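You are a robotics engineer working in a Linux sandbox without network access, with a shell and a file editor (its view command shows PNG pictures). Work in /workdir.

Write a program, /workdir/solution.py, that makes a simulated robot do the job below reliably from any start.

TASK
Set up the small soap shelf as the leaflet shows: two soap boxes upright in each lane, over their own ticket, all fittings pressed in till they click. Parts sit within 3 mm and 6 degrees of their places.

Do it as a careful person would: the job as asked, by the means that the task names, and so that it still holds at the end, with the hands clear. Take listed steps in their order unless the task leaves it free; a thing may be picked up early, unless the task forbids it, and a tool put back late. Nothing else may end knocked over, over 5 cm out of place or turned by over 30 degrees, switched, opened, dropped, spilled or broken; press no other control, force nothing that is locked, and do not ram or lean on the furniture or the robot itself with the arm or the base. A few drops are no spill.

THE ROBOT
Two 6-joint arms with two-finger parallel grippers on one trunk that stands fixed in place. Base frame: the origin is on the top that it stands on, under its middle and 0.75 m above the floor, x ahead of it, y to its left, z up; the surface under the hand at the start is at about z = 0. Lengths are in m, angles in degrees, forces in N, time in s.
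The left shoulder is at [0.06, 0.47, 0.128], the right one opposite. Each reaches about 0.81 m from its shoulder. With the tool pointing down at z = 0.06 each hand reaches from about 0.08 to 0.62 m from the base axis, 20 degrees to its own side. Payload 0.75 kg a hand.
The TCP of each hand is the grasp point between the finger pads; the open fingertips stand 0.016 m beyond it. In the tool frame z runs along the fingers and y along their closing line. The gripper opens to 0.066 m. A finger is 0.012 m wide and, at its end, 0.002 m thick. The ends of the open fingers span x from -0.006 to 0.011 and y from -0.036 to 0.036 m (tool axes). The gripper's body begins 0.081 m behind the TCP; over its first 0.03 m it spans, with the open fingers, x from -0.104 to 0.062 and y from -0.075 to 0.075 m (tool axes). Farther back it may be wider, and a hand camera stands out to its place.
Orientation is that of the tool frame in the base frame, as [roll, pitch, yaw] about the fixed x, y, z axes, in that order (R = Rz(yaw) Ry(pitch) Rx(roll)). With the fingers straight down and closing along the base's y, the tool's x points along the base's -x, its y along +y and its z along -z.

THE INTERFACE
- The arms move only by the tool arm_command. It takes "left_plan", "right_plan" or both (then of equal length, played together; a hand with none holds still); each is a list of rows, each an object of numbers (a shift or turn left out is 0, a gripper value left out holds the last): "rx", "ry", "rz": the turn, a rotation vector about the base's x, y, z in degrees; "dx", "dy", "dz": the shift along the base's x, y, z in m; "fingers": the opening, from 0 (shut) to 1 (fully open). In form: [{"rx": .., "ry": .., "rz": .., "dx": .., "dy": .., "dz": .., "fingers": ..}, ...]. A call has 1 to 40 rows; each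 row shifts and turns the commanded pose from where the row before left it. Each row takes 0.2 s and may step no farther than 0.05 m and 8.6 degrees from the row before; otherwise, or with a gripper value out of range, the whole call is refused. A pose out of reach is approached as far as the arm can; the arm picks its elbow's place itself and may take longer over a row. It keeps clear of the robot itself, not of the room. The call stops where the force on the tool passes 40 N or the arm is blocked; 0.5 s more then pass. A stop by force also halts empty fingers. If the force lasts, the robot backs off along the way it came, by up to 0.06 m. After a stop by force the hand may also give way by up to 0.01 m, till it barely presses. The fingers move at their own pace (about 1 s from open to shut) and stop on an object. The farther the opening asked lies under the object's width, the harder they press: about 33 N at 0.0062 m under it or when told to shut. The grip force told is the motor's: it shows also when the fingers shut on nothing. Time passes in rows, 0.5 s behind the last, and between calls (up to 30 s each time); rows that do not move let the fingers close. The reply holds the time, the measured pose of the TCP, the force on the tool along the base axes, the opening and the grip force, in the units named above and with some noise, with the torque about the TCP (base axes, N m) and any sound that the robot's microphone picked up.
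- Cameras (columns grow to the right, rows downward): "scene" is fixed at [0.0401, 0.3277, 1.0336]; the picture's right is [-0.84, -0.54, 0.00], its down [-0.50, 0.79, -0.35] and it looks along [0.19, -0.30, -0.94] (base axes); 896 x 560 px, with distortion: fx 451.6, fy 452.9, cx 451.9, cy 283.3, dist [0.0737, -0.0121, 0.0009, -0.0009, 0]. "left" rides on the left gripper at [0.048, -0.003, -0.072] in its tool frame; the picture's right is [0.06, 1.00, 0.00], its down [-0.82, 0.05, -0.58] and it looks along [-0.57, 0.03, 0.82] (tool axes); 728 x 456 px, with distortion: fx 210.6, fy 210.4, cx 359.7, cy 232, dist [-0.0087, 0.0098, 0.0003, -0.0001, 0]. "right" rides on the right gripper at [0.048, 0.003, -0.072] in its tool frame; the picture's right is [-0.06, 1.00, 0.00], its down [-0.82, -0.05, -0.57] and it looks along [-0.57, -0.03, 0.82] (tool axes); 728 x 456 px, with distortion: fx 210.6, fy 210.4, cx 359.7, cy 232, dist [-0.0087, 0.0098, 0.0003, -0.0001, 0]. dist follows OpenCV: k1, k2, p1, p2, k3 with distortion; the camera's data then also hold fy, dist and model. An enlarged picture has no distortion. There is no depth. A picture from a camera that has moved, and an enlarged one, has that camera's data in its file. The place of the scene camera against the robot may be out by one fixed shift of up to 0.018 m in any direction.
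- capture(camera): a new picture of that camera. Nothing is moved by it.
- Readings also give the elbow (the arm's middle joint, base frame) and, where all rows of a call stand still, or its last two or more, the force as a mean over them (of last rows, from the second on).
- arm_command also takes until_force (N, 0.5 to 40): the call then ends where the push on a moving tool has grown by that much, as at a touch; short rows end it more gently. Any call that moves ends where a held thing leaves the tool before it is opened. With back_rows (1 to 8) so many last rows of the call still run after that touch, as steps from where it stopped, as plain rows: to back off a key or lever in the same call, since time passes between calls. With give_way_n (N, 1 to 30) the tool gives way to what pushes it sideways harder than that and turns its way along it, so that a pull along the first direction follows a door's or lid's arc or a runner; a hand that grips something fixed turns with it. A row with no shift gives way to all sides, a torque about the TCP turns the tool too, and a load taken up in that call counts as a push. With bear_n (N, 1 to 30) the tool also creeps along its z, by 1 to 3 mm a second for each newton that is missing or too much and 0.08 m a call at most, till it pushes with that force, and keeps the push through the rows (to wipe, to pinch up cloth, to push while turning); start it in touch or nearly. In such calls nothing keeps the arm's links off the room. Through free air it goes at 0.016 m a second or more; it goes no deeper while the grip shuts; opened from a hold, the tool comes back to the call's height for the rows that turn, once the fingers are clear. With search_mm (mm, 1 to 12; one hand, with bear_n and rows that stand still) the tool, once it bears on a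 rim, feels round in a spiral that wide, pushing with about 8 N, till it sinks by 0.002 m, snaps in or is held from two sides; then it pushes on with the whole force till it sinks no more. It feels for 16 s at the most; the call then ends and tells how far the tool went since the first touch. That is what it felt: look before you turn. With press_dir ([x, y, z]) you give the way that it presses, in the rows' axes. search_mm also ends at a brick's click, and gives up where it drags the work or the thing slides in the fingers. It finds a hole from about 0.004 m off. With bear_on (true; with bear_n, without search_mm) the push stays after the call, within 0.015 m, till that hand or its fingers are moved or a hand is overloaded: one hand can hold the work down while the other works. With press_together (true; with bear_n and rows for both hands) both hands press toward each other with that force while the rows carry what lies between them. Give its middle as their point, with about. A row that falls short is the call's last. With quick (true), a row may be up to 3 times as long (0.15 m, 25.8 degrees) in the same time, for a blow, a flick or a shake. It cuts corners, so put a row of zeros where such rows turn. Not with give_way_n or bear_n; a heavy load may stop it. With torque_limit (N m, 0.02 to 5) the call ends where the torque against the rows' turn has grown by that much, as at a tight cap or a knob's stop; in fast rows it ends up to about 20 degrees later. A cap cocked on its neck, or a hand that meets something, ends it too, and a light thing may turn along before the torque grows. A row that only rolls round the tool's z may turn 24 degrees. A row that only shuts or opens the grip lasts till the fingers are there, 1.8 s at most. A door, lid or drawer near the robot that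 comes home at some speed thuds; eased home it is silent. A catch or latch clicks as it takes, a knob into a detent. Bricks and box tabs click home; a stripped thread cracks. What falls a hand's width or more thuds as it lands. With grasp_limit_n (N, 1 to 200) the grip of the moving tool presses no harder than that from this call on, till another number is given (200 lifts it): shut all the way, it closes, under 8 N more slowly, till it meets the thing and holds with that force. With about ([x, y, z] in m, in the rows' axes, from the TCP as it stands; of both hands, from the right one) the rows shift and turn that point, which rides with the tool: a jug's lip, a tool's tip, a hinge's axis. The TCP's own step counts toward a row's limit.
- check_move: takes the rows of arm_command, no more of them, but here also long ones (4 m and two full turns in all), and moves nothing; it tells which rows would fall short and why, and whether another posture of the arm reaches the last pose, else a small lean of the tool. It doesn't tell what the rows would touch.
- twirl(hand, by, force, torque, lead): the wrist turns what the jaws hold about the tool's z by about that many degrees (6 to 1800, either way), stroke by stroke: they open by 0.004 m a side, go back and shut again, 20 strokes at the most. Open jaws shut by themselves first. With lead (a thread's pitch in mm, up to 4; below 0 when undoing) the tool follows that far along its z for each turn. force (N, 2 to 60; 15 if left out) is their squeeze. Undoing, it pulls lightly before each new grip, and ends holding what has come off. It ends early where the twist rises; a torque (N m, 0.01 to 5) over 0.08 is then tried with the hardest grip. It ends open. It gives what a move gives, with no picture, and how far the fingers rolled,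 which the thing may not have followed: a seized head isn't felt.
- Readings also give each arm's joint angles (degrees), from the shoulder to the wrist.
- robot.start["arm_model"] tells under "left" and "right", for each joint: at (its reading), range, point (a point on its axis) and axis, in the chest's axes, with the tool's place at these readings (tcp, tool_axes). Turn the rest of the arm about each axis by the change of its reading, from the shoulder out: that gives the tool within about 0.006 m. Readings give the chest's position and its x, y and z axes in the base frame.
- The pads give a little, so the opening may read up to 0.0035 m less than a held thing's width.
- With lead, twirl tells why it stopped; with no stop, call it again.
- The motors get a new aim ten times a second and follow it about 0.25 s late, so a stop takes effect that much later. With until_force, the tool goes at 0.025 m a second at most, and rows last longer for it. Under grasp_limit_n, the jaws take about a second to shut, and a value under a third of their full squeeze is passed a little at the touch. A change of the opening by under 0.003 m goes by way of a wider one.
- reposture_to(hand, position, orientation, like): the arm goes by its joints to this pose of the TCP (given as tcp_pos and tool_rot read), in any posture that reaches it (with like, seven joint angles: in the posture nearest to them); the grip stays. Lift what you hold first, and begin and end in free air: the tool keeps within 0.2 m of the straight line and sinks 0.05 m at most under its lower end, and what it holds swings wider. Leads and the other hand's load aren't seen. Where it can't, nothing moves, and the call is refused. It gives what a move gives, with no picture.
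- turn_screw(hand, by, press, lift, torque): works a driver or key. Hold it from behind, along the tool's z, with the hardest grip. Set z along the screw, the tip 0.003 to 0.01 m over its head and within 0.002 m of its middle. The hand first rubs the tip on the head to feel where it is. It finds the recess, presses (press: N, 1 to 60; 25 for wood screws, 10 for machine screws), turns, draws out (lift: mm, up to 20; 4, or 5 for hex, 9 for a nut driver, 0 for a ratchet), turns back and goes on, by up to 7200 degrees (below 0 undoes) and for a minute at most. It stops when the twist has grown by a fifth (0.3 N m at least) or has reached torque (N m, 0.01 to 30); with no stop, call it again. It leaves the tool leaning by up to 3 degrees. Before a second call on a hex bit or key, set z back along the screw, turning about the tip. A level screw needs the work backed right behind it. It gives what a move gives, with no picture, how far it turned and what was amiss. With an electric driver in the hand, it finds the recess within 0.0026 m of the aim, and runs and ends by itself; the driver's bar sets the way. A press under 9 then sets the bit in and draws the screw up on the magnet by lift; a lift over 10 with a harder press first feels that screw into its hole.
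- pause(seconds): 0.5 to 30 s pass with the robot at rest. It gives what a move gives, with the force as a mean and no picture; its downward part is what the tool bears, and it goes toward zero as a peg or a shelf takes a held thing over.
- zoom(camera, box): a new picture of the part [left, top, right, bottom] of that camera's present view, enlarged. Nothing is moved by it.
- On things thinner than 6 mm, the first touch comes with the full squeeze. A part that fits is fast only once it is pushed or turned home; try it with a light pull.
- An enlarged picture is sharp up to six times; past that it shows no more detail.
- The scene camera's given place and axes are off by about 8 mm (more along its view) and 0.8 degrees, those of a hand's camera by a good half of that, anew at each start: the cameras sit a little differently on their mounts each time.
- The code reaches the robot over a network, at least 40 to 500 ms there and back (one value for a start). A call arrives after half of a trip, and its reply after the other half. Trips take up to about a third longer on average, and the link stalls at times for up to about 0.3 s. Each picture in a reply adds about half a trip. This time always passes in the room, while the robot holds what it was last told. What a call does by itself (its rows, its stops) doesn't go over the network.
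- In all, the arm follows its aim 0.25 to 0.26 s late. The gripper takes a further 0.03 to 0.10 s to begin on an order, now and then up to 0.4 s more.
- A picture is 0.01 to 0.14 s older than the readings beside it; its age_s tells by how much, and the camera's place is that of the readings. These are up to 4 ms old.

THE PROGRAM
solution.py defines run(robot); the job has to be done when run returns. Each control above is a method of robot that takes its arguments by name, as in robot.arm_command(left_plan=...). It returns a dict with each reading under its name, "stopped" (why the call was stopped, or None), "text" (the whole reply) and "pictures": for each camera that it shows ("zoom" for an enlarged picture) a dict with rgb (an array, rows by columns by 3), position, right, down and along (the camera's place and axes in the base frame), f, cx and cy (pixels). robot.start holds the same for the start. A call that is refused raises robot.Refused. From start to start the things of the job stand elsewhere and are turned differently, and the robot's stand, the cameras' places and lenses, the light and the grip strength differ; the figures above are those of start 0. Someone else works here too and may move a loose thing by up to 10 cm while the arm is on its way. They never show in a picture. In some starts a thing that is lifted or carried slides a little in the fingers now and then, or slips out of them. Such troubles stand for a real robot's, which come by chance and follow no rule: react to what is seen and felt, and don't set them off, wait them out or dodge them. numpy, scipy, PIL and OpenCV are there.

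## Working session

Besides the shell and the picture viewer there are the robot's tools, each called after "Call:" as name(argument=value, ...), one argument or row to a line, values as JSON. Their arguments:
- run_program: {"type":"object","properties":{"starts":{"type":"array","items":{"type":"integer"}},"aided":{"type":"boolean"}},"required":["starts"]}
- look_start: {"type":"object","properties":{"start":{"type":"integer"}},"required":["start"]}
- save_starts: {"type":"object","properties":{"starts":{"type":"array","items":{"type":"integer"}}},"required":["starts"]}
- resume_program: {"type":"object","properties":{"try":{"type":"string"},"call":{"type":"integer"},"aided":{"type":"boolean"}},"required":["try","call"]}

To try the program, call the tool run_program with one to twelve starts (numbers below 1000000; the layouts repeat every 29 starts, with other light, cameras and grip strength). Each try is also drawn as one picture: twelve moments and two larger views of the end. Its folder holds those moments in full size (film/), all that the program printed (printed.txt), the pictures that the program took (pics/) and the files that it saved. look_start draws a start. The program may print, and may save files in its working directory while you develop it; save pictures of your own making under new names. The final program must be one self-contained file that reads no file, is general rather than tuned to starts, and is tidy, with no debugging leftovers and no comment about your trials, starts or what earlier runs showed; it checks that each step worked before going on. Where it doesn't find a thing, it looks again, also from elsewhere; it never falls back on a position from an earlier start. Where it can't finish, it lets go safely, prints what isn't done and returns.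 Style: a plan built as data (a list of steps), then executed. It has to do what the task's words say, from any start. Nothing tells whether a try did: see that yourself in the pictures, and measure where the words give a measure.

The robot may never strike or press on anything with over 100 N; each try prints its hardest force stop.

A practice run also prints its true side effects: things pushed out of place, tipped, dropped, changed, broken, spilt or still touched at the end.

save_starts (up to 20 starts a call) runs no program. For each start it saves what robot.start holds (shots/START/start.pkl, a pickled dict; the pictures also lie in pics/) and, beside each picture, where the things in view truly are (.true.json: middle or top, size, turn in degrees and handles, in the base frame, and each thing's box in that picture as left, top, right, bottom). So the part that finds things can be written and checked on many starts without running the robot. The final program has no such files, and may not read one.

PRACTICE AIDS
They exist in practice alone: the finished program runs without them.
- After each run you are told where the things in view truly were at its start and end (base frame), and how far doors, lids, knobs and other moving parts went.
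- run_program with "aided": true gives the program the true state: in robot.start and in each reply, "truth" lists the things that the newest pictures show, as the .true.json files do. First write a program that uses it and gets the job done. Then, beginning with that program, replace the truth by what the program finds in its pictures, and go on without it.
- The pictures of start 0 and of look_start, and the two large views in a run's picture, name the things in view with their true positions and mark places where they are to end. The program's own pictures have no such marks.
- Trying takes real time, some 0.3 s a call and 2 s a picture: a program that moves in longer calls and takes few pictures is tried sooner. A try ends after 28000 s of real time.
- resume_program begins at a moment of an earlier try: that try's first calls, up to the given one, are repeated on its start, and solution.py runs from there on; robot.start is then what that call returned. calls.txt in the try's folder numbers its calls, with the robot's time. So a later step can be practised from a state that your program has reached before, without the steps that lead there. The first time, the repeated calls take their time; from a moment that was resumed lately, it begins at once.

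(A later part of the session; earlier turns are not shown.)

Call:
run_program(
  starts=[41,44,46,74,76,77,79,80,94,97,98,100],
)

```text
start 41: the program ran to its end; ended at 1419 s after 730 calls; force stops 0; side effects: none; picture: runs/054_start41/film.png
truly, at the start (base frame, m): slotted shelf base middle [0.355, 0.09, 0.011], turned -95.0 degrees; lavender soap box middle [0.171, -0.037, 0.026], turned -72.0 degrees; lavender soap box middle [0.321, -0.157, 0.026], turned -70.0 degrees; olive soap box middle [0.319, -0.369, 0.026], turned 128.0 degrees; olive soap box middle [0.233, -0.173, 0.026], turned -97.0 degrees; orange soap box middle [0.431, -0.26, 0.026], turned 60.0 degrees; orange soap box middle [0.439, -0.177, 0.026], turned 6.0 degrees; lane divider middle [0.391, 0.323, 0.023], turned 111.0 degrees; lane divider middle [0.232, 0.284, 0.023], turned 98.0 degrees; lane divider middle [0.241, 0.395, 0.023], turned -35.0 degrees; lane divider middle [0.447, 0.425, 0.023], turned 6.0 degrees; front fence middle [0.569, 0.499, 0.014], turned 72.0 degrees; back stop middle [0.513, 0.384, 0.028], turned 170.0 degrees; lavender price ticket middle [0.491, 0.109, 0.016], turned -69.0 degrees; front fence middle [0.498, 0.52, 0.014], turned -167.0 degrees; back stop middle [0.491, 0.313, 0.028], turned -18.0 degrees
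truly, at the end (base frame, m): slotted shelf base middle [0.354, 0.091, 0.011], turned -95.0 degrees; lavender soap box middle [0.344, 0.175, 0.047], turned -95.0 degrees; lavender soap box middle [0.376, 0.172, 0.047], turned 86.0 degrees; olive soap box middle [0.368, 0.088, 0.047], turned 84.0 degrees; olive soap box middle [0.337, 0.093, 0.047], turned 85.0 degrees; orange soap box middle [0.33, 0.009, 0.047], turned 85.0 degrees; orange soap box middle [0.361, 0.005, 0.047], turned 84.0 degrees; lane divider middle [0.357, -0.036, 0.037], turned -95.0 degrees; lane divider middle [0.365, 0.048, 0.037], turned 85.0 degrees; lane divider middle [0.372, 0.131, 0.037], turned -95.0 degrees; lane divider middle [0.38, 0.215, 0.037], turned 85.0 degrees; front fence middle [0.319, 0.094, 0.028], turned -96.0 degrees; back stop middle [0.399, 0.087, 0.042], turned -95.0 degrees; lavender price ticket middle [0.297, 0.18, 0.03], turned -95.0 degrees; front fence middle [0.326, 0.178, 0.028], turned -95.0 degrees; back stop middle [0.391, 0.003, 0.042], turned -95.0 degrees
At the lavender box at -84, 13.5 mm on the base: stopped in row 10 (left hand): the held thing left the tool.
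At the lavender box at -84, 13.5 mm on the base: stopped in row 8 (left hand): the held thing left the tool.
At the olive box at 0, 13.5 mm on the base: the olive box has slid in the fingers.
At the olive box at 0, 13.5 mm on the base: the olive box has slid in the fingers.
At the orange box at 84, 13.5 mm on the base: the orange box has slid in the fingers.
At the orange box at 84, 13.5 mm on the base: the hand has met something on its way down.
At the orange box at 84, 13.5 mm on the base: the orange box has slid in the fingers.
At the flag at 134.5, -64.7 mm on the base: the flag has met the rim of its slot.
Not done: the orange box at 84, 13.5 mm on the base.
19 of 20 parts are in place.
cpu 176

start 44: the program ran to its end; ended at 999 s after 564 calls; force stops 0; side effects: none; picture: runs/054_start44/film.png
truly, at the start (base frame, m): slotted shelf base middle [0.278, 0.0, 0.011], turned -90.0 degrees; lavender soap box middle [0.108, -0.067, 0.026], turned 129.0 degrees; lavender soap box middle [0.134, -0.206, 0.026], turned -10.0 degrees; olive soap box middle [0.336, -0.291, 0.026], turned -8.0 degrees; olive soap box middle [0.23, -0.366, 0.026], turned 88.0 degrees; orange soap box middle [0.498, -0.389, 0.026], turned -96.0 degrees; orange soap box middle [0.426, -0.294, 0.026], turned -55.0 degrees; lane divider middle [0.42, 0.344, 0.023], turned 88.0 degrees; lane divider middle [0.418, 0.176, 0.023], turned -171.0 degrees; lane divider middle [0.258, 0.529, 0.023], turned -50.0 degrees; lane divider middle [0.25, 0.411, 0.023], turned 58.0 degrees; back stop middle [0.289, 0.313, 0.028], turned -18.0 degrees; lavender price ticket middle [0.12, 0.044, 0.016], turned -63.0 degrees; front fence middle [0.165, 0.221, 0.014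], turned -8.0 degrees; back stop middle [0.54, 0.395, 0.028], turned -171.0 degrees; olive price ticket middle [0.415, -0.208, 0.016], turned 69.0 degrees
truly, at the end (base frame, m): slotted shelf base middle [0.278, 0.0, 0.011], turned -90.0 degrees; lavender soap box middle [0.261, 0.083, 0.047], turned 90.0 degrees; lavender soap box middle [0.293, 0.084, 0.047], turned -92.0 degrees; olive soap box middle [0.26, 0.0, 0.047], turned 90.0 degrees; olive soap box middle [0.293, 0.001, 0.047], turned 90.0 degrees; orange soap box middle [0.26, -0.082, 0.047], turned 90.0 degrees; orange soap box middle [0.293, -0.084, 0.047], turned 90.0 degrees; lane divider middle [0.292, 0.042, 0.037], turned 90.0 degrees; lane divider middle [0.292, -0.042, 0.037], turned -90.0 degrees; lane divider middle [0.292, -0.126, 0.037], turned 90.0 degrees; lane divider middle [0.292, 0.126, 0.037], turned 90.0 degrees; front fence middle [0.242, -0.084, 0.028], turned -90.0 degrees; back stop middle [0.323, 0.0, 0.042], turned -90.0 degrees; lavender price ticket middle [0.213, 0.084, 0.029], turned -90.0 degrees; front fence middle [0.242, 0.0, 0.028], turned -90.0 degrees; back stop middle [0.323, 0.084, 0.042], turned -90.0 degrees
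At the orange box at 84, -18 mm on the base: the hand has met something on its way down.
20 of 20 parts are in place.
cpu 119

start 46: the program ran to its end; ended at 1279 s after 647 calls; force stops 0; side effects: none; picture: runs/054_start46/film.png
truly, at the start (base frame, m): slotted shelf base middle [0.42, 0.043, 0.011], turned -90.0 degrees; lavender soap box middle [0.11, -0.226, 0.026], turned 133.0 degrees; lavender soap box middle [0.319, -0.163, 0.026], turned -169.0 degrees; olive soap box middle [0.467, -0.274, 0.026], turned 50.0 degrees; olive soap box middle [0.48, -0.167, 0.026], turned 38.0 degrees; orange soap box middle [0.262, -0.327, 0.026], turned -70.0 degrees; orange soap box middle [0.367, -0.238, 0.026], turned 138.0 degrees; lane divider middle [0.246, 0.223, 0.023], turned -34.0 degrees; lane divider middle [0.306, 0.319, 0.023], turned -86.0 degrees; lane divider middle [0.277, 0.358, 0.023], turned -84.0 degrees; lane divider middle [0.429, 0.399, 0.023], turned -88.0 degrees; front fence middle [0.389, 0.47, 0.014], turned -159.0 degrees; back stop middle [0.455, 0.342, 0.028], turned -177.0 degrees; lavender price ticket middle [0.39, 0.264, 0.016], turned -113.0 degrees; front fence middle [0.507, 0.542, 0.014], turned -34.0 degrees; back stop middle [0.662, 0.378, 0.028], turned 151.0 degrees
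truly, at the end (base frame, m): slotted shelf base middle [0.419, 0.043, 0.011], turned -90.0 degrees; lavender soap box middle [0.433, 0.127, 0.047], turned 90.0 degrees; lavender soap box middle [0.401, 0.126, 0.047], turned -90.0 degrees; olive soap box middle [0.4, 0.043, 0.047], turned -90.0 degrees; olive soap box middle [0.433, 0.043, 0.047], turned -87.0 degrees; orange soap box middle [0.4, -0.039, 0.047], turned -90.0 degrees; orange soap box middle [0.433, -0.04, 0.047], turned 90.0 degrees; lane divider middle [0.433, 0.001, 0.037], turned 90.0 degrees; lane divider middle [0.433, 0.169, 0.037], turned -90.0 degrees; lane divider middle [0.433, 0.085, 0.037], turned -90.0 degrees; lane divider middle [0.433, -0.083, 0.037], turned 90.0 degrees; front fence middle [0.383, 0.127, 0.028], turned 90.0 degrees; back stop middle [0.464, 0.127, 0.042], turned -90.0 degrees; lavender price ticket middle [0.354, 0.127, 0.03], turned -90.0 degrees; front fence middle [0.383, -0.041, 0.028], turned 90.0 degrees; back stop middle [0.464, -0.041, 0.042], turned -90.0 degrees
20 of 20 parts are in place.
cpu 148

start 74: the program ran to its end; ended at 1246 s after 606 calls; force stops 0; side effects: none; picture: runs/054_start74/film.png
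truly, at the start (base frame, m): slotted shelf base middle [0.368, 0.023, 0.011], turned -88.0 degrees; lavender soap box middle [0.51, -0.284, 0.026], turned 54.0 degrees; lavender soap box middle [0.21, 0.033, 0.026], turned -57.0 degrees; olive soap box middle [0.125, -0.123, 0.026], turned -41.0 degrees; olive soap box middle [0.242, -0.318, 0.026], turned 100.0 degrees; orange soap box middle [0.227, -0.117, 0.026], turned 50.0 degrees; orange soap box middle [0.411, -0.381, 0.026], turned 114.0 degrees; lane divider middle [0.17, 0.162, 0.023], turned -127.0 degrees; lane divider middle [0.436, 0.292, 0.023], turned 85.0 degrees; lane divider middle [0.291, 0.503, 0.023], turned -38.0 degrees; lane divider middle [0.518, 0.535, 0.023], turned -102.0 degrees; front fence middle [0.338, 0.381, 0.014], turned -115.0 degrees; back stop middle [0.226, 0.369, 0.028], turned -155.0 degrees; lavender price ticket middle [0.499, 0.023, 0.016], turned 112.0 degrees; front fence middle [0.565, 0.316, 0.014], turned 128.0 degrees; back stop middle [0.505, 0.178, 0.028], turned -70.0 degrees
truly, at the end (base frame, m): slotted shelf base middle [0.368, 0.023, 0.011], turned -89.0 degrees; lavender soap box middle [0.381, 0.107, 0.047], turned 92.0 degrees; lavender soap box middle [0.348, 0.106, 0.047], turned -88.0 degrees; olive soap box middle [0.349, 0.023, 0.047], turned -88.0 degrees; olive soap box middle [0.382, 0.023, 0.047], turned 91.0 degrees; orange soap box middle [0.352, -0.062, 0.047], turned 92.0 degrees; orange soap box middle [0.384, -0.061, 0.047], turned -91.0 degrees; lane divider middle [0.384, -0.018, 0.037], turned 91.0 degrees; lane divider middle [0.381, 0.066, 0.037], turned 92.0 degrees; lane divider middle [0.386, -0.102, 0.037], turned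 91.0 degrees; lane divider middle [0.379, 0.15, 0.037], turned -88.0 degrees; front fence middle [0.332, 0.022, 0.028], turned 91.0 degrees; back stop middle [0.411, 0.108, 0.042], turned -89.0 degrees; lavender price ticket middle [0.301, 0.106, 0.029], turned -88.0 degrees; front fence middle [0.335, -0.062, 0.028], turned 92.0 degrees; back stop middle [0.413, 0.024, 0.042], turned -88.0 degrees
At the lavender box at -84, 13.5 mm on the base: the lavender box has slid in the fingers.
Not done: the divider at -126, 14 mm on the base.
19 of 20 parts are in place.
cpu 143

start 76: the program ran to its end; ended at 1133 s after 622 calls; force stops 1, the hardest at 40 N; side effects: none; picture: runs/054_start76/film.png
truly, at the start (base frame, m): slotted shelf base middle [0.328, 0.0, 0.011], turned -90.0 degrees; lavender soap box middle [0.043, -0.252, 0.026], turned -143.0 degrees; lavender soap box middle [0.153, 0.014, 0.026], turned -113.0 degrees; olive soap box middle [0.275, -0.227, 0.026], turned 3.0 degrees; olive soap box middle [0.165, -0.291, 0.026], turned -93.0 degrees; orange soap box middle [0.419, -0.372, 0.026], turned -4.0 degrees; orange soap box middle [0.572, -0.288, 0.026], turned -21.0 degrees; lane divider middle [0.14, 0.155, 0.023], turned 41.0 degrees; lane divider middle [0.236, 0.255, 0.023], turned -1.0 degrees; lane divider middle [0.536, 0.429, 0.023], turned -120.0 degrees; lane divider middle [0.344, 0.334, 0.023], turned -75.0 degrees; front fence middle [0.329, 0.216, 0.014], turned 52.0 degrees; back stop middle [0.611, 0.305, 0.028], turned -115.0 degrees; lavender price ticket middle [0.445, 0.138, 0.016], turned -84.0 degrees; front fence middle [0.541, 0.34, 0.014], turned -43.0 degrees; back stop middle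 [0.331, 0.403, 0.028], turned -122.0 degrees
truly, at the end (base frame, m): slotted shelf base middle [0.328, 0.001, 0.011], turned -90.0 degrees; lavender soap box middle [0.344, 0.084, 0.047], turned -90.0 degrees; lavender soap box middle [0.311, 0.085, 0.047], turned -90.0 degrees; olive soap box middle [0.342, 0.001, 0.047], turned 87.0 degrees; olive soap box middle [0.309, 0.0, 0.047], turned -90.0 degrees; orange soap box middle [0.31, -0.083, 0.047], turned 90.0 degrees; orange soap box middle [0.342, -0.083, 0.047], turned -90.0 degrees; lane divider middle [0.342, 0.043, 0.037], turned 90.0 degrees; lane divider middle [0.342, -0.041, 0.037], turned -90.0 degrees; lane divider middle [0.342, 0.127, 0.037], turned -90.0 degrees; lane divider middle [0.342, -0.125, 0.037], turned -90.0 degrees; front fence middle [0.292, 0.001, 0.028], turned 90.0 degrees; back stop middle [0.373, -0.084, 0.042], turned -90.0 degrees; lavender price ticket middle [0.264, 0.085, 0.029], turned -90.0 degrees; front fence middle [0.292, 0.085, 0.028], turned -90.0 degrees; back stop middle [0.373, 0.084, 0.042], turned -90.0 degrees
At the orange box at 84, 13.5 mm on the base: the orange box sits askew between the fingers.
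At the olive ticket at 0, -64.7 mm on the base: stopped in row 1 (right hand): the force on the tool passed its limit at 40 N (the readings are from after the stop).
20 of 20 parts are in place.
cpu 136

start 77: the program ran to its end; ended at 1989 s after 773 calls; force stops 0; side effects: none; picture: runs/054_start77/film.png
truly, at the start (base frame, m): slotted shelf base middle [0.378, 0.0, 0.011], turned -90.0 degrees; lavender soap box middle [0.621, -0.317, 0.026], turned -83.0 degrees; lavender soap box middle [0.191, -0.118, 0.026], turned -17.0 degrees; olive soap box middle [0.386, -0.333, 0.026], turned -150.0 degrees; olive soap box middle [0.327, -0.22, 0.026], turned -168.0 degrees; orange soap box middle [0.204, -0.223, 0.026], turned -85.0 degrees; orange soap box middle [0.467, -0.228, 0.026], turned -117.0 degrees; lane divider middle [0.177, 0.13, 0.023], turned 14.0 degrees; lane divider middle [0.381, 0.259, 0.023], turned -170.0 degrees; lane divider middle [0.645, 0.358, 0.023], turned -24.0 degrees; lane divider middle [0.388, 0.397, 0.023], turned -177.0 degrees; front fence middle [0.513, 0.514, 0.014], turned 72.0 degrees; back stop middle [0.5, 0.285, 0.028], turned -163.0 degrees; lavender price ticket middle [0.176, -0.047, 0.016], turned 39.0 degrees; front fence middle [0.462, 0.369, 0.014], turned -153.0 degrees; back stop middle [0.239, 0.489, 0.028], turned 8.0 degrees
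truly, at the end (base frame, m): slotted shelf base middle [0.378, 0.0, 0.011], turned -90.0 degrees; lavender soap box middle [0.391, 0.083, 0.047], turned -90.0 degrees; lavender soap box middle [0.359, 0.084, 0.047], turned 90.0 degrees; olive soap box middle [0.392, 0.0, 0.047], turned -92.0 degrees; olive soap box middle [0.358, -0.001, 0.047], turned 90.0 degrees; orange soap box middle [0.39, -0.083, 0.047], turned 88.0 degrees; orange soap box middle [0.359, -0.083, 0.047], turned -90.0 degrees; lane divider middle [0.392, 0.126, 0.037], turned 90.0 degrees; lane divider middle [0.392, -0.042, 0.037], turned -90.0 degrees; lane divider middle [0.392, -0.126, 0.037], turned 90.0 degrees; lane divider middle [0.392, 0.042, 0.037], turned -90.0 degrees; front fence middle [0.342, 0.084, 0.028], turned 90.0 degrees; back stop middle [0.422, -0.084, 0.042], turned -90.0 degrees; lavender price ticket middle [0.313, 0.084, 0.029], turned -90.0 degrees; front fence middle [0.342, 0.0, 0.028], turned -90.0 degrees; back stop middle [0.422, 0.084, 0.042], turned -89.0 degrees
At the olive box at 0, -18 mm on the base: the olive box is not where it was.
At the back stop at 84, 44.4 mm on the base: the back stop is not where it was.
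20 of 20 parts are in place.
cpu 685

start 79: the program ran to its end; ended at 1352 s after 676 calls; force stops 0; side effects: none; picture: runs/054_start79/film.png
truly, at the start (base frame, m): slotted shelf base middle [0.373, 0.04, 0.011], turned -88.0 degrees; lavender soap box middle [0.121, 0.065, 0.026], turned -108.0 degrees; lavender soap box middle [0.151, -0.138, 0.026], turned -6.0 degrees; olive soap box middle [0.073, -0.227, 0.026], turned 167.0 degrees; olive soap box middle [0.338, -0.198, 0.026], turned 32.0 degrees; orange soap box middle [0.199, -0.269, 0.026], turned -64.0 degrees; orange soap box middle [0.286, -0.311, 0.026], turned -164.0 degrees; lane divider middle [0.293, 0.267, 0.023], turned -95.0 degrees; lane divider middle [0.262, 0.447, 0.023], turned 135.0 degrees; lane divider middle [0.491, 0.536, 0.023], turned -96.0 degrees; lane divider middle [0.389, 0.331, 0.023], turned 167.0 degrees; front fence middle [0.448, 0.35, 0.014], turned -107.0 degrees; back stop middle [0.167, 0.187, 0.028], turned 6.0 degrees; lavender price ticket middle [0.359, 0.225, 0.016], turned -176.0 degrees; front fence middle [0.354, 0.493, 0.014], turned -57.0 degrees; back stop middle [0.632, 0.432, 0.028], turned 113.0 degrees
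truly, at the end (base frame, m): slotted shelf base middle [0.373, 0.04, 0.011], turned -88.0 degrees; lavender soap box middle [0.352, 0.124, 0.047], turned -88.0 degrees; lavender soap box middle [0.384, 0.123, 0.047], turned 91.0 degrees; olive soap box middle [0.385, 0.041, 0.047], turned 89.0 degrees; olive soap box middle [0.354, 0.039, 0.047], turned -90.0 degrees; orange soap box middle [0.389, -0.044, 0.047], turned -88.0 degrees; orange soap box middle [0.357, -0.046, 0.047], turned -89.0 degrees; lane divider middle [0.385, 0.082, 0.037], turned -88.0 degrees; lane divider middle [0.39, -0.086, 0.037], turned 92.0 degrees; lane divider middle [0.383, 0.166, 0.037], turned -88.0 degrees; lane divider middle [0.388, -0.002, 0.037], turned 91.0 degrees; front fence middle [0.339, -0.045, 0.028], turned 92.0 degrees; back stop middle [0.417, 0.041, 0.042], turned -88.0 degrees; lavender price ticket middle [0.305, 0.122, 0.03], turned -88.0 degrees; front fence middle [0.337, 0.039, 0.028], turned -88.0 degrees; back stop middle [0.42, -0.043, 0.042], turned -88.0 degrees
At the olive ticket at 0, -64.7 mm on the base: the olive ticket has slid in the fingers.
At the olive ticket at 0, -64.7 mm on the base: the olive ticket gives way instead of going in.
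At the olive ticket at 0, -64.7 mm on the base: the olive ticket does not click.
At the olive ticket at 0, -64.7 mm on the base: the olive ticket gives way instead of going in.
At the olive ticket at 0, -64.7 mm on the base: the olive ticket is not where it was.
At the olive ticket at 0, -64.7 mm on the base: the olive ticket is not where it was.
At the olive ticket at 0, -64.7 mm on the base: the olive ticket is not where it was.
At the olive ticket at 0, -64.7 mm on the base: the olive ticket is not where it was.
At the olive ticket at 0, -64.7 mm on the base: the olive ticket is not where it was.
At the olive ticket at 0, -64.7 mm on the base: the olive ticket is not where it was.
Giving up: the olive ticket at 0, -64.7 mm on the base could not be placed.
Not done: the olive ticket at 0, -64.7 mm on the base.
Not done: the orange ticket at 84, -64.7 mm on the base.
Not done: the flag at 134.5, -64.7 mm on the base.
17 of 20 parts are in place.
cpu 199

start 80: the program ran to its end; ended at 1412 s after 669 calls; force stops 0; side effects: none; picture: runs/054_start80/film.png
truly, at the start (base frame, m): slotted shelf base middle [0.378, 0.05, 0.011], turned -90.0 degrees; lavender soap box middle [0.501, -0.294, 0.026], turned 78.0 degrees; lavender soap box middle [0.325, -0.243, 0.026], turned -112.0 degrees; olive soap box middle [0.486, -0.165, 0.026], turned -63.0 degrees; olive soap box middle [0.402, -0.189, 0.026], turned 116.0 degrees; orange soap box middle [0.287, -0.356, 0.026], turned -163.0 degrees; orange soap box middle [0.135, -0.148, 0.026], turned 82.0 degrees; lane divider middle [0.276, 0.32, 0.023], turned 85.0 degrees; lane divider middle [0.119, 0.175, 0.023], turned 144.0 degrees; lane divider middle [0.415, 0.404, 0.023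], turned -73.0 degrees; lane divider middle [0.38, 0.236, 0.023], turned 84.0 degrees; front fence middle [0.548, 0.399, 0.014], turned 151.0 degrees; back stop middle [0.507, 0.185, 0.028], turned -180.0 degrees; lavender price ticket middle [0.535, 0.331, 0.016], turned 100.0 degrees; front fence middle [0.282, 0.405, 0.014], turned -156.0 degrees; back stop middle [0.406, 0.313, 0.028], turned 33.0 degrees
truly, at the end (base frame, m): slotted shelf base middle [0.378, 0.05, 0.011], turned -90.0 degrees; lavender soap box middle [0.393, 0.134, 0.047], turned 90.0 degrees; lavender soap box middle [0.361, 0.134, 0.047], turned -90.0 degrees; olive soap box middle [0.391, 0.05, 0.047], turned 91.0 degrees; olive soap box middle [0.36, 0.051, 0.047], turned -90.0 degrees; orange soap box middle [0.392, -0.032, 0.047], turned 90.0 degrees; orange soap box middle [0.36, -0.033, 0.047], turned 90.0 degrees; lane divider middle [0.392, 0.008, 0.037], turned -90.0 degrees; lane divider middle [0.392, -0.076, 0.037], turned -90.0 degrees; lane divider middle [0.392, 0.176, 0.037], turned -90.0 degrees; lane divider middle [0.392, 0.092, 0.037], turned 90.0 degrees; front fence middle [0.342, 0.134, 0.028], turned 90.0 degrees; back stop middle [0.422, 0.134, 0.042], turned -90.0 degrees; lavender price ticket middle [0.313, 0.134, 0.029], turned -90.0 degrees; front fence middle [0.342, 0.05, 0.028], turned 90.0 degrees; back stop middle [0.422, 0.05, 0.042], turned -90.0 degrees
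At the divider at 126, 14 mm on the base: the divider gives way instead of going in.
20 of 20 parts are in place.
cpu 143

start 94: the program ran to its end; ended at 1251 s after 619 calls; force stops 0; side effects: none; picture: runs/054_start94/film.png
truly, at the start (base frame, m): slotted shelf base middle [0.179, -0.008, 0.011], turned -84.0 degrees; lavender soap box middle [0.233, -0.398, 0.026], turned -168.0 degrees; lavender soap box middle [0.235, -0.306, 0.026], turned -115.0 degrees; olive soap box middle [0.564, -0.259, 0.026], turned -179.0 degrees; olive soap box middle [0.505, -0.408, 0.026], turned 174.0 degrees; orange soap box middle [0.401, -0.309, 0.026], turned -155.0 degrees; orange soap box middle [0.387, -0.032, 0.026], turned -6.0 degrees; lane divider middle [0.306, 0.357, 0.023], turned -90.0 degrees; lane divider middle [0.235, 0.197, 0.023], turned 93.0 degrees; lane divider middle [0.345, 0.309, 0.023], turned -94.0 degrees; lane divider middle [0.55, 0.372, 0.023], turned -110.0 degrees; front fence middle [0.447, 0.212, 0.014], turned -6.0 degrees; back stop middle [0.446, 0.318, 0.028], turned -4.0 degrees; lavender price ticket middle [0.327, -0.143, 0.016], turned -75.0 degrees; front fence middle [0.301, 0.498, 0.014], turned 74.0 degrees; back stop middle [0.434, 0.385, 0.028], turned 83.0 degrees
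truly, at the end (base frame, m): slotted shelf base middle [0.179, -0.008, 0.011], turned -84.0 degrees; lavender soap box middle [0.185, 0.076, 0.047], turned 96.0 degrees; lavender soap box middle [0.151, 0.073, 0.047], turned -84.0 degrees; olive soap box middle [0.16, -0.01, 0.047], turned -84.0 degrees; olive soap box middle [0.192, -0.007, 0.047], turned -84.0 degrees; orange soap box middle [0.168, -0.093, 0.047], turned -84.0 degrees; orange soap box middle [0.201, -0.09, 0.047], turned 95.0 degrees; lane divider middle [0.189, 0.035, 0.037], turned -84.0 degrees; lane divider middle [0.205, -0.132, 0.037], turned -84.0 degrees; lane divider middle [0.197, -0.048, 0.037], turned -84.0 degrees; lane divider middle [0.18, 0.119, 0.037], turned -84.0 degrees; front fence middle [0.135, 0.072, 0.028], turned -84.0 degrees; back stop middle [0.215, 0.08, 0.042], turned -85.0 degrees; lavender price ticket middle [0.106, 0.069, 0.029], turned -85.0 degrees; front fence middle [0.151, -0.095, 0.028], turned -84.0 degrees; back stop middle [0.223, -0.003, 0.042], turned -84.0 degrees
At the olive box at 0, 13.5 mm on the base: the olive box sits askew between the fingers.
At the flag at 134.5, -64.7 mm on the base: the flag has met the rim of its slot.
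20 of 20 parts are in place.
cpu 140

start 97: the program ran to its end; ended at 378 s after 155 calls; force stops 0; side effects: lane divider is still touched; picture: runs/054_start97/film.png
truly, at the start (base frame, m): slotted shelf base middle [0.328, 0.0, 0.011], turned -90.0 degrees; lavender soap box middle [0.4, -0.404, 0.026], turned 19.0 degrees; lavender soap box middle [0.184, -0.111, 0.026], turned -160.0 degrees; olive soap box middle [0.276, -0.274, 0.026], turned 118.0 degrees; olive soap box middle [0.274, -0.426, 0.026], turned 62.0 degrees; orange soap box middle [0.074, -0.172, 0.026], turned 170.0 degrees; orange soap box middle [0.561, -0.3, 0.026], turned 84.0 degrees; lane divider middle [0.438, 0.502, 0.023], turned -38.0 degrees; lane divider middle [0.303, 0.232, 0.023], turned 69.0 degrees; lane divider middle [0.561, 0.284, 0.023], turned -138.0 degrees; lane divider middle [0.202, 0.39, 0.023], turned -70.0 degrees; front fence middle [0.178, 0.031, 0.014], turned -71.0 degrees; back stop middle [0.582, 0.401, 0.028], turned 63.0 degrees; lavender price ticket middle [0.46, 0.266, 0.016], turned 126.0 degrees; front fence middle [0.315, 0.435, 0.014], turned -13.0 degrees; back stop middle [0.085, 0.09, 0.028], turned -94.0 degrees
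truly, at the end (base frame, m): slotted shelf base middle [0.328, 0.0, 0.011], turned -90.0 degrees; lavender soap box middle [0.4, -0.404, 0.026], turned 19.0 degrees; lavender soap box middle [0.184, -0.111, 0.026], turned -160.0 degrees; olive soap box middle [0.276, -0.274, 0.026], turned 118.0 degrees; olive soap box middle [0.274, -0.426, 0.026], turned 62.0 degrees; orange soap box middle [0.074, -0.172, 0.026], turned 170.0 degrees; orange soap box middle [0.561, -0.3, 0.026], turned 84.0 degrees; lane divider middle [0.342, -0.042, 0.037], turned -90.0 degrees; lane divider middle [0.342, 0.126, 0.037], turned 90.0 degrees; lane divider middle [0.561, 0.285, 0.079], turned -137.0 degrees; lane divider middle [0.342, 0.042, 0.037], turned -90.0 degrees; front fence middle [0.178, 0.031, 0.014], turned -71.0 degrees; back stop middle [0.582, 0.401, 0.028], turned 63.0 degrees; lavender price ticket middle [0.46, 0.266, 0.016], turned 126.0 degrees; front fence middle [0.315, 0.435, 0.014], turned -13.0 degrees; back stop middle [0.085, 0.09, 0.028], turned -94.0 degrees
At the divider at 126, 14 mm on the base: no free way for the left arm.
At the divider at 126, 14 mm on the base: no free way for the left arm.
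At the divider at 126, 14 mm on the base: no free way for the left arm.
At the divider at 126, 14 mm on the base: no free way for the left arm.
At the divider at 126, 14 mm on the base: no free way for the left arm.
At the divider at 126, 14 mm on the base: no free way for the left arm.
At the divider at 126, 14 mm on the base: no free way for the left arm.
At the divider at 126, 14 mm on the base: no free way for the left arm.
At the divider at 126, 14 mm on the base: no free way for the left arm.
At the divider at 126, 14 mm on the base: no free way for the left arm.
Giving up: the divider at 126, 14 mm on the base could not be placed.
While letting go: no free way for the left arm.
While letting go: no free way for the left arm.
While letting go: no free way for the left arm.
Not done: the divider at 126, 14 mm on the base.
Not done: the front fence at -84, -36 mm on the base.
Not done: the front fence at 0, -36 mm on the base.
Not done: the front fence at 84, -36 mm on the base.
Not done: the lavender box at -84, -18 mm on the base.
Not done: the olive box at 0, -18 mm on the base.
Not done: the orange box at 84, -18 mm on the base.
Not done: the lavender box at -84, 13.5 mm on the base.
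Not done: the olive box at 0, 13.5 mm on the base.
Not done: the orange box at 84, 13.5 mm on the base.
Not done: the back stop at -84, 44.4 mm on the base.
Not done: the back stop at 0, 44.4 mm on the base.
Not done: the back stop at 84, 44.4 mm on the base.
Not done: the lavender ticket at -84, -64.7 mm on the base.
Not done: the olive ticket at 0, -64.7 mm on the base.
Not done: the orange ticket at 84, -64.7 mm on the base.
Not done: the flag at 134.5, -64.7 mm on the base.
3 of 20 parts are in place.
cpu 119

start 98: the program ran to its end; ended at 1183 s after 622 calls; force stops 0; side effects: none; picture: runs/054_start98/film.png
truly, at the start (base frame, m): slotted shelf base middle [0.378, 0.05, 0.011], turned -90.0 degrees; lavender soap box middle [0.506, -0.371, 0.026], turned 176.0 degrees; lavender soap box middle [0.294, -0.18, 0.026], turned 110.0 degrees; olive soap box middle [0.4, -0.285, 0.026], turned -80.0 degrees; olive soap box middle [0.499, -0.166, 0.026], turned 67.0 degrees; orange soap box middle [0.167, -0.2, 0.026], turned -106.0 degrees; orange soap box middle [0.204, -0.059, 0.026], turned -101.0 degrees; lane divider middle [0.229, 0.254, 0.023], turned -95.0 degrees; lane divider middle [0.329, 0.297, 0.023], turned -83.0 degrees; lane divider middle [0.272, 0.399, 0.023], turned -114.0 degrees; lane divider middle [0.209, 0.166, 0.023], turned 87.0 degrees; back stop middle [0.334, 0.533, 0.028], turned -23.0 degrees; lavender price ticket middle [0.464, 0.263, 0.016], turned 44.0 degrees; front fence middle [0.453, 0.341, 0.014], turned 70.0 degrees; back stop middle [0.22, 0.475, 0.028], turned 44.0 degrees; olive price ticket middle [0.516, 0.137, 0.016], turned 74.0 degrees
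truly, at the end (base frame, m): slotted shelf base middle [0.378, 0.05, 0.011], turned -90.0 degrees; lavender soap box middle [0.393, 0.133, 0.047], turned -90.0 degrees; lavender soap box middle [0.36, 0.133, 0.047], turned 89.0 degrees; olive soap box middle [0.359, 0.05, 0.047], turned 90.0 degrees; olive soap box middle [0.392, 0.05, 0.047], turned 89.0 degrees; orange soap box middle [0.359, -0.032, 0.047], turned -90.0 degrees; orange soap box middle [0.391, -0.034, 0.047], turned 89.0 degrees; lane divider middle [0.392, -0.076, 0.037], turned 90.0 degrees; lane divider middle [0.392, 0.008, 0.037], turned 90.0 degrees; lane divider middle [0.392, 0.176, 0.037], turned -90.0 degrees; lane divider middle [0.392, 0.092, 0.037], turned 90.0 degrees; front fence middle [0.342, -0.034, 0.028], turned -90.0 degrees; back stop middle [0.422, 0.05, 0.042], turned -90.0 degrees; lavender price ticket middle [0.313, 0.134, 0.03], turned -90.0 degrees; front fence middle [0.342, 0.05, 0.028], turned -90.0 degrees; back stop middle [0.422, -0.034, 0.042], turned -90.0 degrees
At the lavender box at -84, 13.5 mm on the base: the lavender box sits askew between the fingers.
At the flag at 134.5, -64.7 mm on the base: the flag has met the rim of its slot.
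At the flag at 134.5, -64.7 mm on the base: the flag has slid in the fingers.
20 of 20 parts are in place.
cpu 157

start 100: the program ran to its end; ended at 1422 s after 735 calls; force stops 0; side effects: none; picture: runs/054_start100/film.png
truly, at the start (base frame, m): slotted shelf base middle [0.364, 0.001, 0.011], turned -89.0 degrees; lavender soap box middle [0.291, -0.265, 0.026], turned 30.0 degrees; lavender soap box middle [0.455, -0.311, 0.026], turned 62.0 degrees; olive soap box middle [0.616, -0.308, 0.026], turned 85.0 degrees; olive soap box middle [0.405, -0.454, 0.026], turned 174.0 degrees; orange soap box middle [0.146, -0.117, 0.026], turned 5.0 degrees; orange soap box middle [0.44, -0.22, 0.026], turned -4.0 degrees; lane divider middle [0.339, 0.232, 0.023], turned -112.0 degrees; lane divider middle [0.27, 0.38, 0.023], turned -157.0 degrees; lane divider middle [0.176, 0.19, 0.023], turned -27.0 degrees; lane divider middle [0.369, 0.43, 0.023], turned 54.0 degrees; front fence middle [0.619, 0.415, 0.014], turned 61.0 degrees; back stop middle [0.441, 0.235, 0.028], turned -67.0 degrees; lavender price ticket middle [0.407, 0.314, 0.016], turned 98.0 degrees; front fence middle [0.517, 0.331, 0.014], turned 8.0 degrees; back stop middle [0.653, 0.273, 0.028], turned -69.0 degrees
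truly, at the end (base frame, m): slotted shelf base middle [0.364, 0.001, 0.011], turned -89.0 degrees; lavender soap box middle [0.345, 0.084, 0.047], turned -90.0 degrees; lavender soap box middle [0.378, 0.085, 0.047], turned -89.0 degrees; olive soap box middle [0.346, 0.0, 0.047], turned 91.0 degrees; olive soap box middle [0.378, 0.001, 0.047], turned 90.0 degrees; orange soap box middle [0.38, -0.081, 0.047], turned 90.0 degrees; orange soap box middle [0.347, -0.084, 0.047], turned 90.0 degrees; lane divider middle [0.377, 0.127, 0.037], turned -90.0 degrees; lane divider middle [0.378, -0.041, 0.037], turned 90.0 degrees; lane divider middle [0.379, -0.125, 0.037], turned -90.0 degrees; lane divider middle [0.377, 0.043, 0.037], turned 90.0 degrees; front fence middle [0.329, -0.083, 0.028], turned -90.0 degrees; back stop middle [0.408, 0.086, 0.042], turned -90.0 degrees; lavender price ticket middle [0.298, 0.085, 0.029], turned -90.0 degrees; front fence middle [0.328, 0.001, 0.028], turned -90.0 degrees; back stop middle [0.409, -0.082, 0.042], turned -90.0 degrees
At the olive box at 0, -18 mm on the base: stopped in row 3 (right hand): the held thing left the tool.
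At the olive box at 0, -18 mm on the base: the olive box has slid in the fingers.
At the lavender box at -84, 13.5 mm on the base: stopped in row 7 (left hand): the held thing left the tool.
At the olive box at 0, 13.5 mm on the base: the olive box sits askew between the fingers.
At the orange ticket at 84, -64.7 mm on the base: the orange ticket is not where it was.
20 of 20 parts are in place.
cpu 196
```

```bash
cd /workdir; ls; wc -l src/*; ls runs | tail -30
```

```text
dev
final.py
pics
runs
shots
solution.py
src
start0
     7 src/0_head.txt
   227 src/a_geometry.py
   188 src/b_parts.py
   284 src/c_vision.py
   244 src/d_arm.py
    72 src/e_base.py
   202 src/f_find.py
   137 src/g_world.py
   387 src/h_plan.py
   518 src/i_job.py
  2266 total
051_start51
051_start52
051_start53
051_start54
051_start55
051_start56
051_start57
052_start57
053_start29
053_start30
053_start31
053_start32
053_start33
053_start34
053_start35
053_start37
053_start38
053_start81
054_start100
054_start41
054_start44
054_start46
054_start74
054_start76
054_start77
054_start79
054_start80
054_start94
054_start97
054_start98
```

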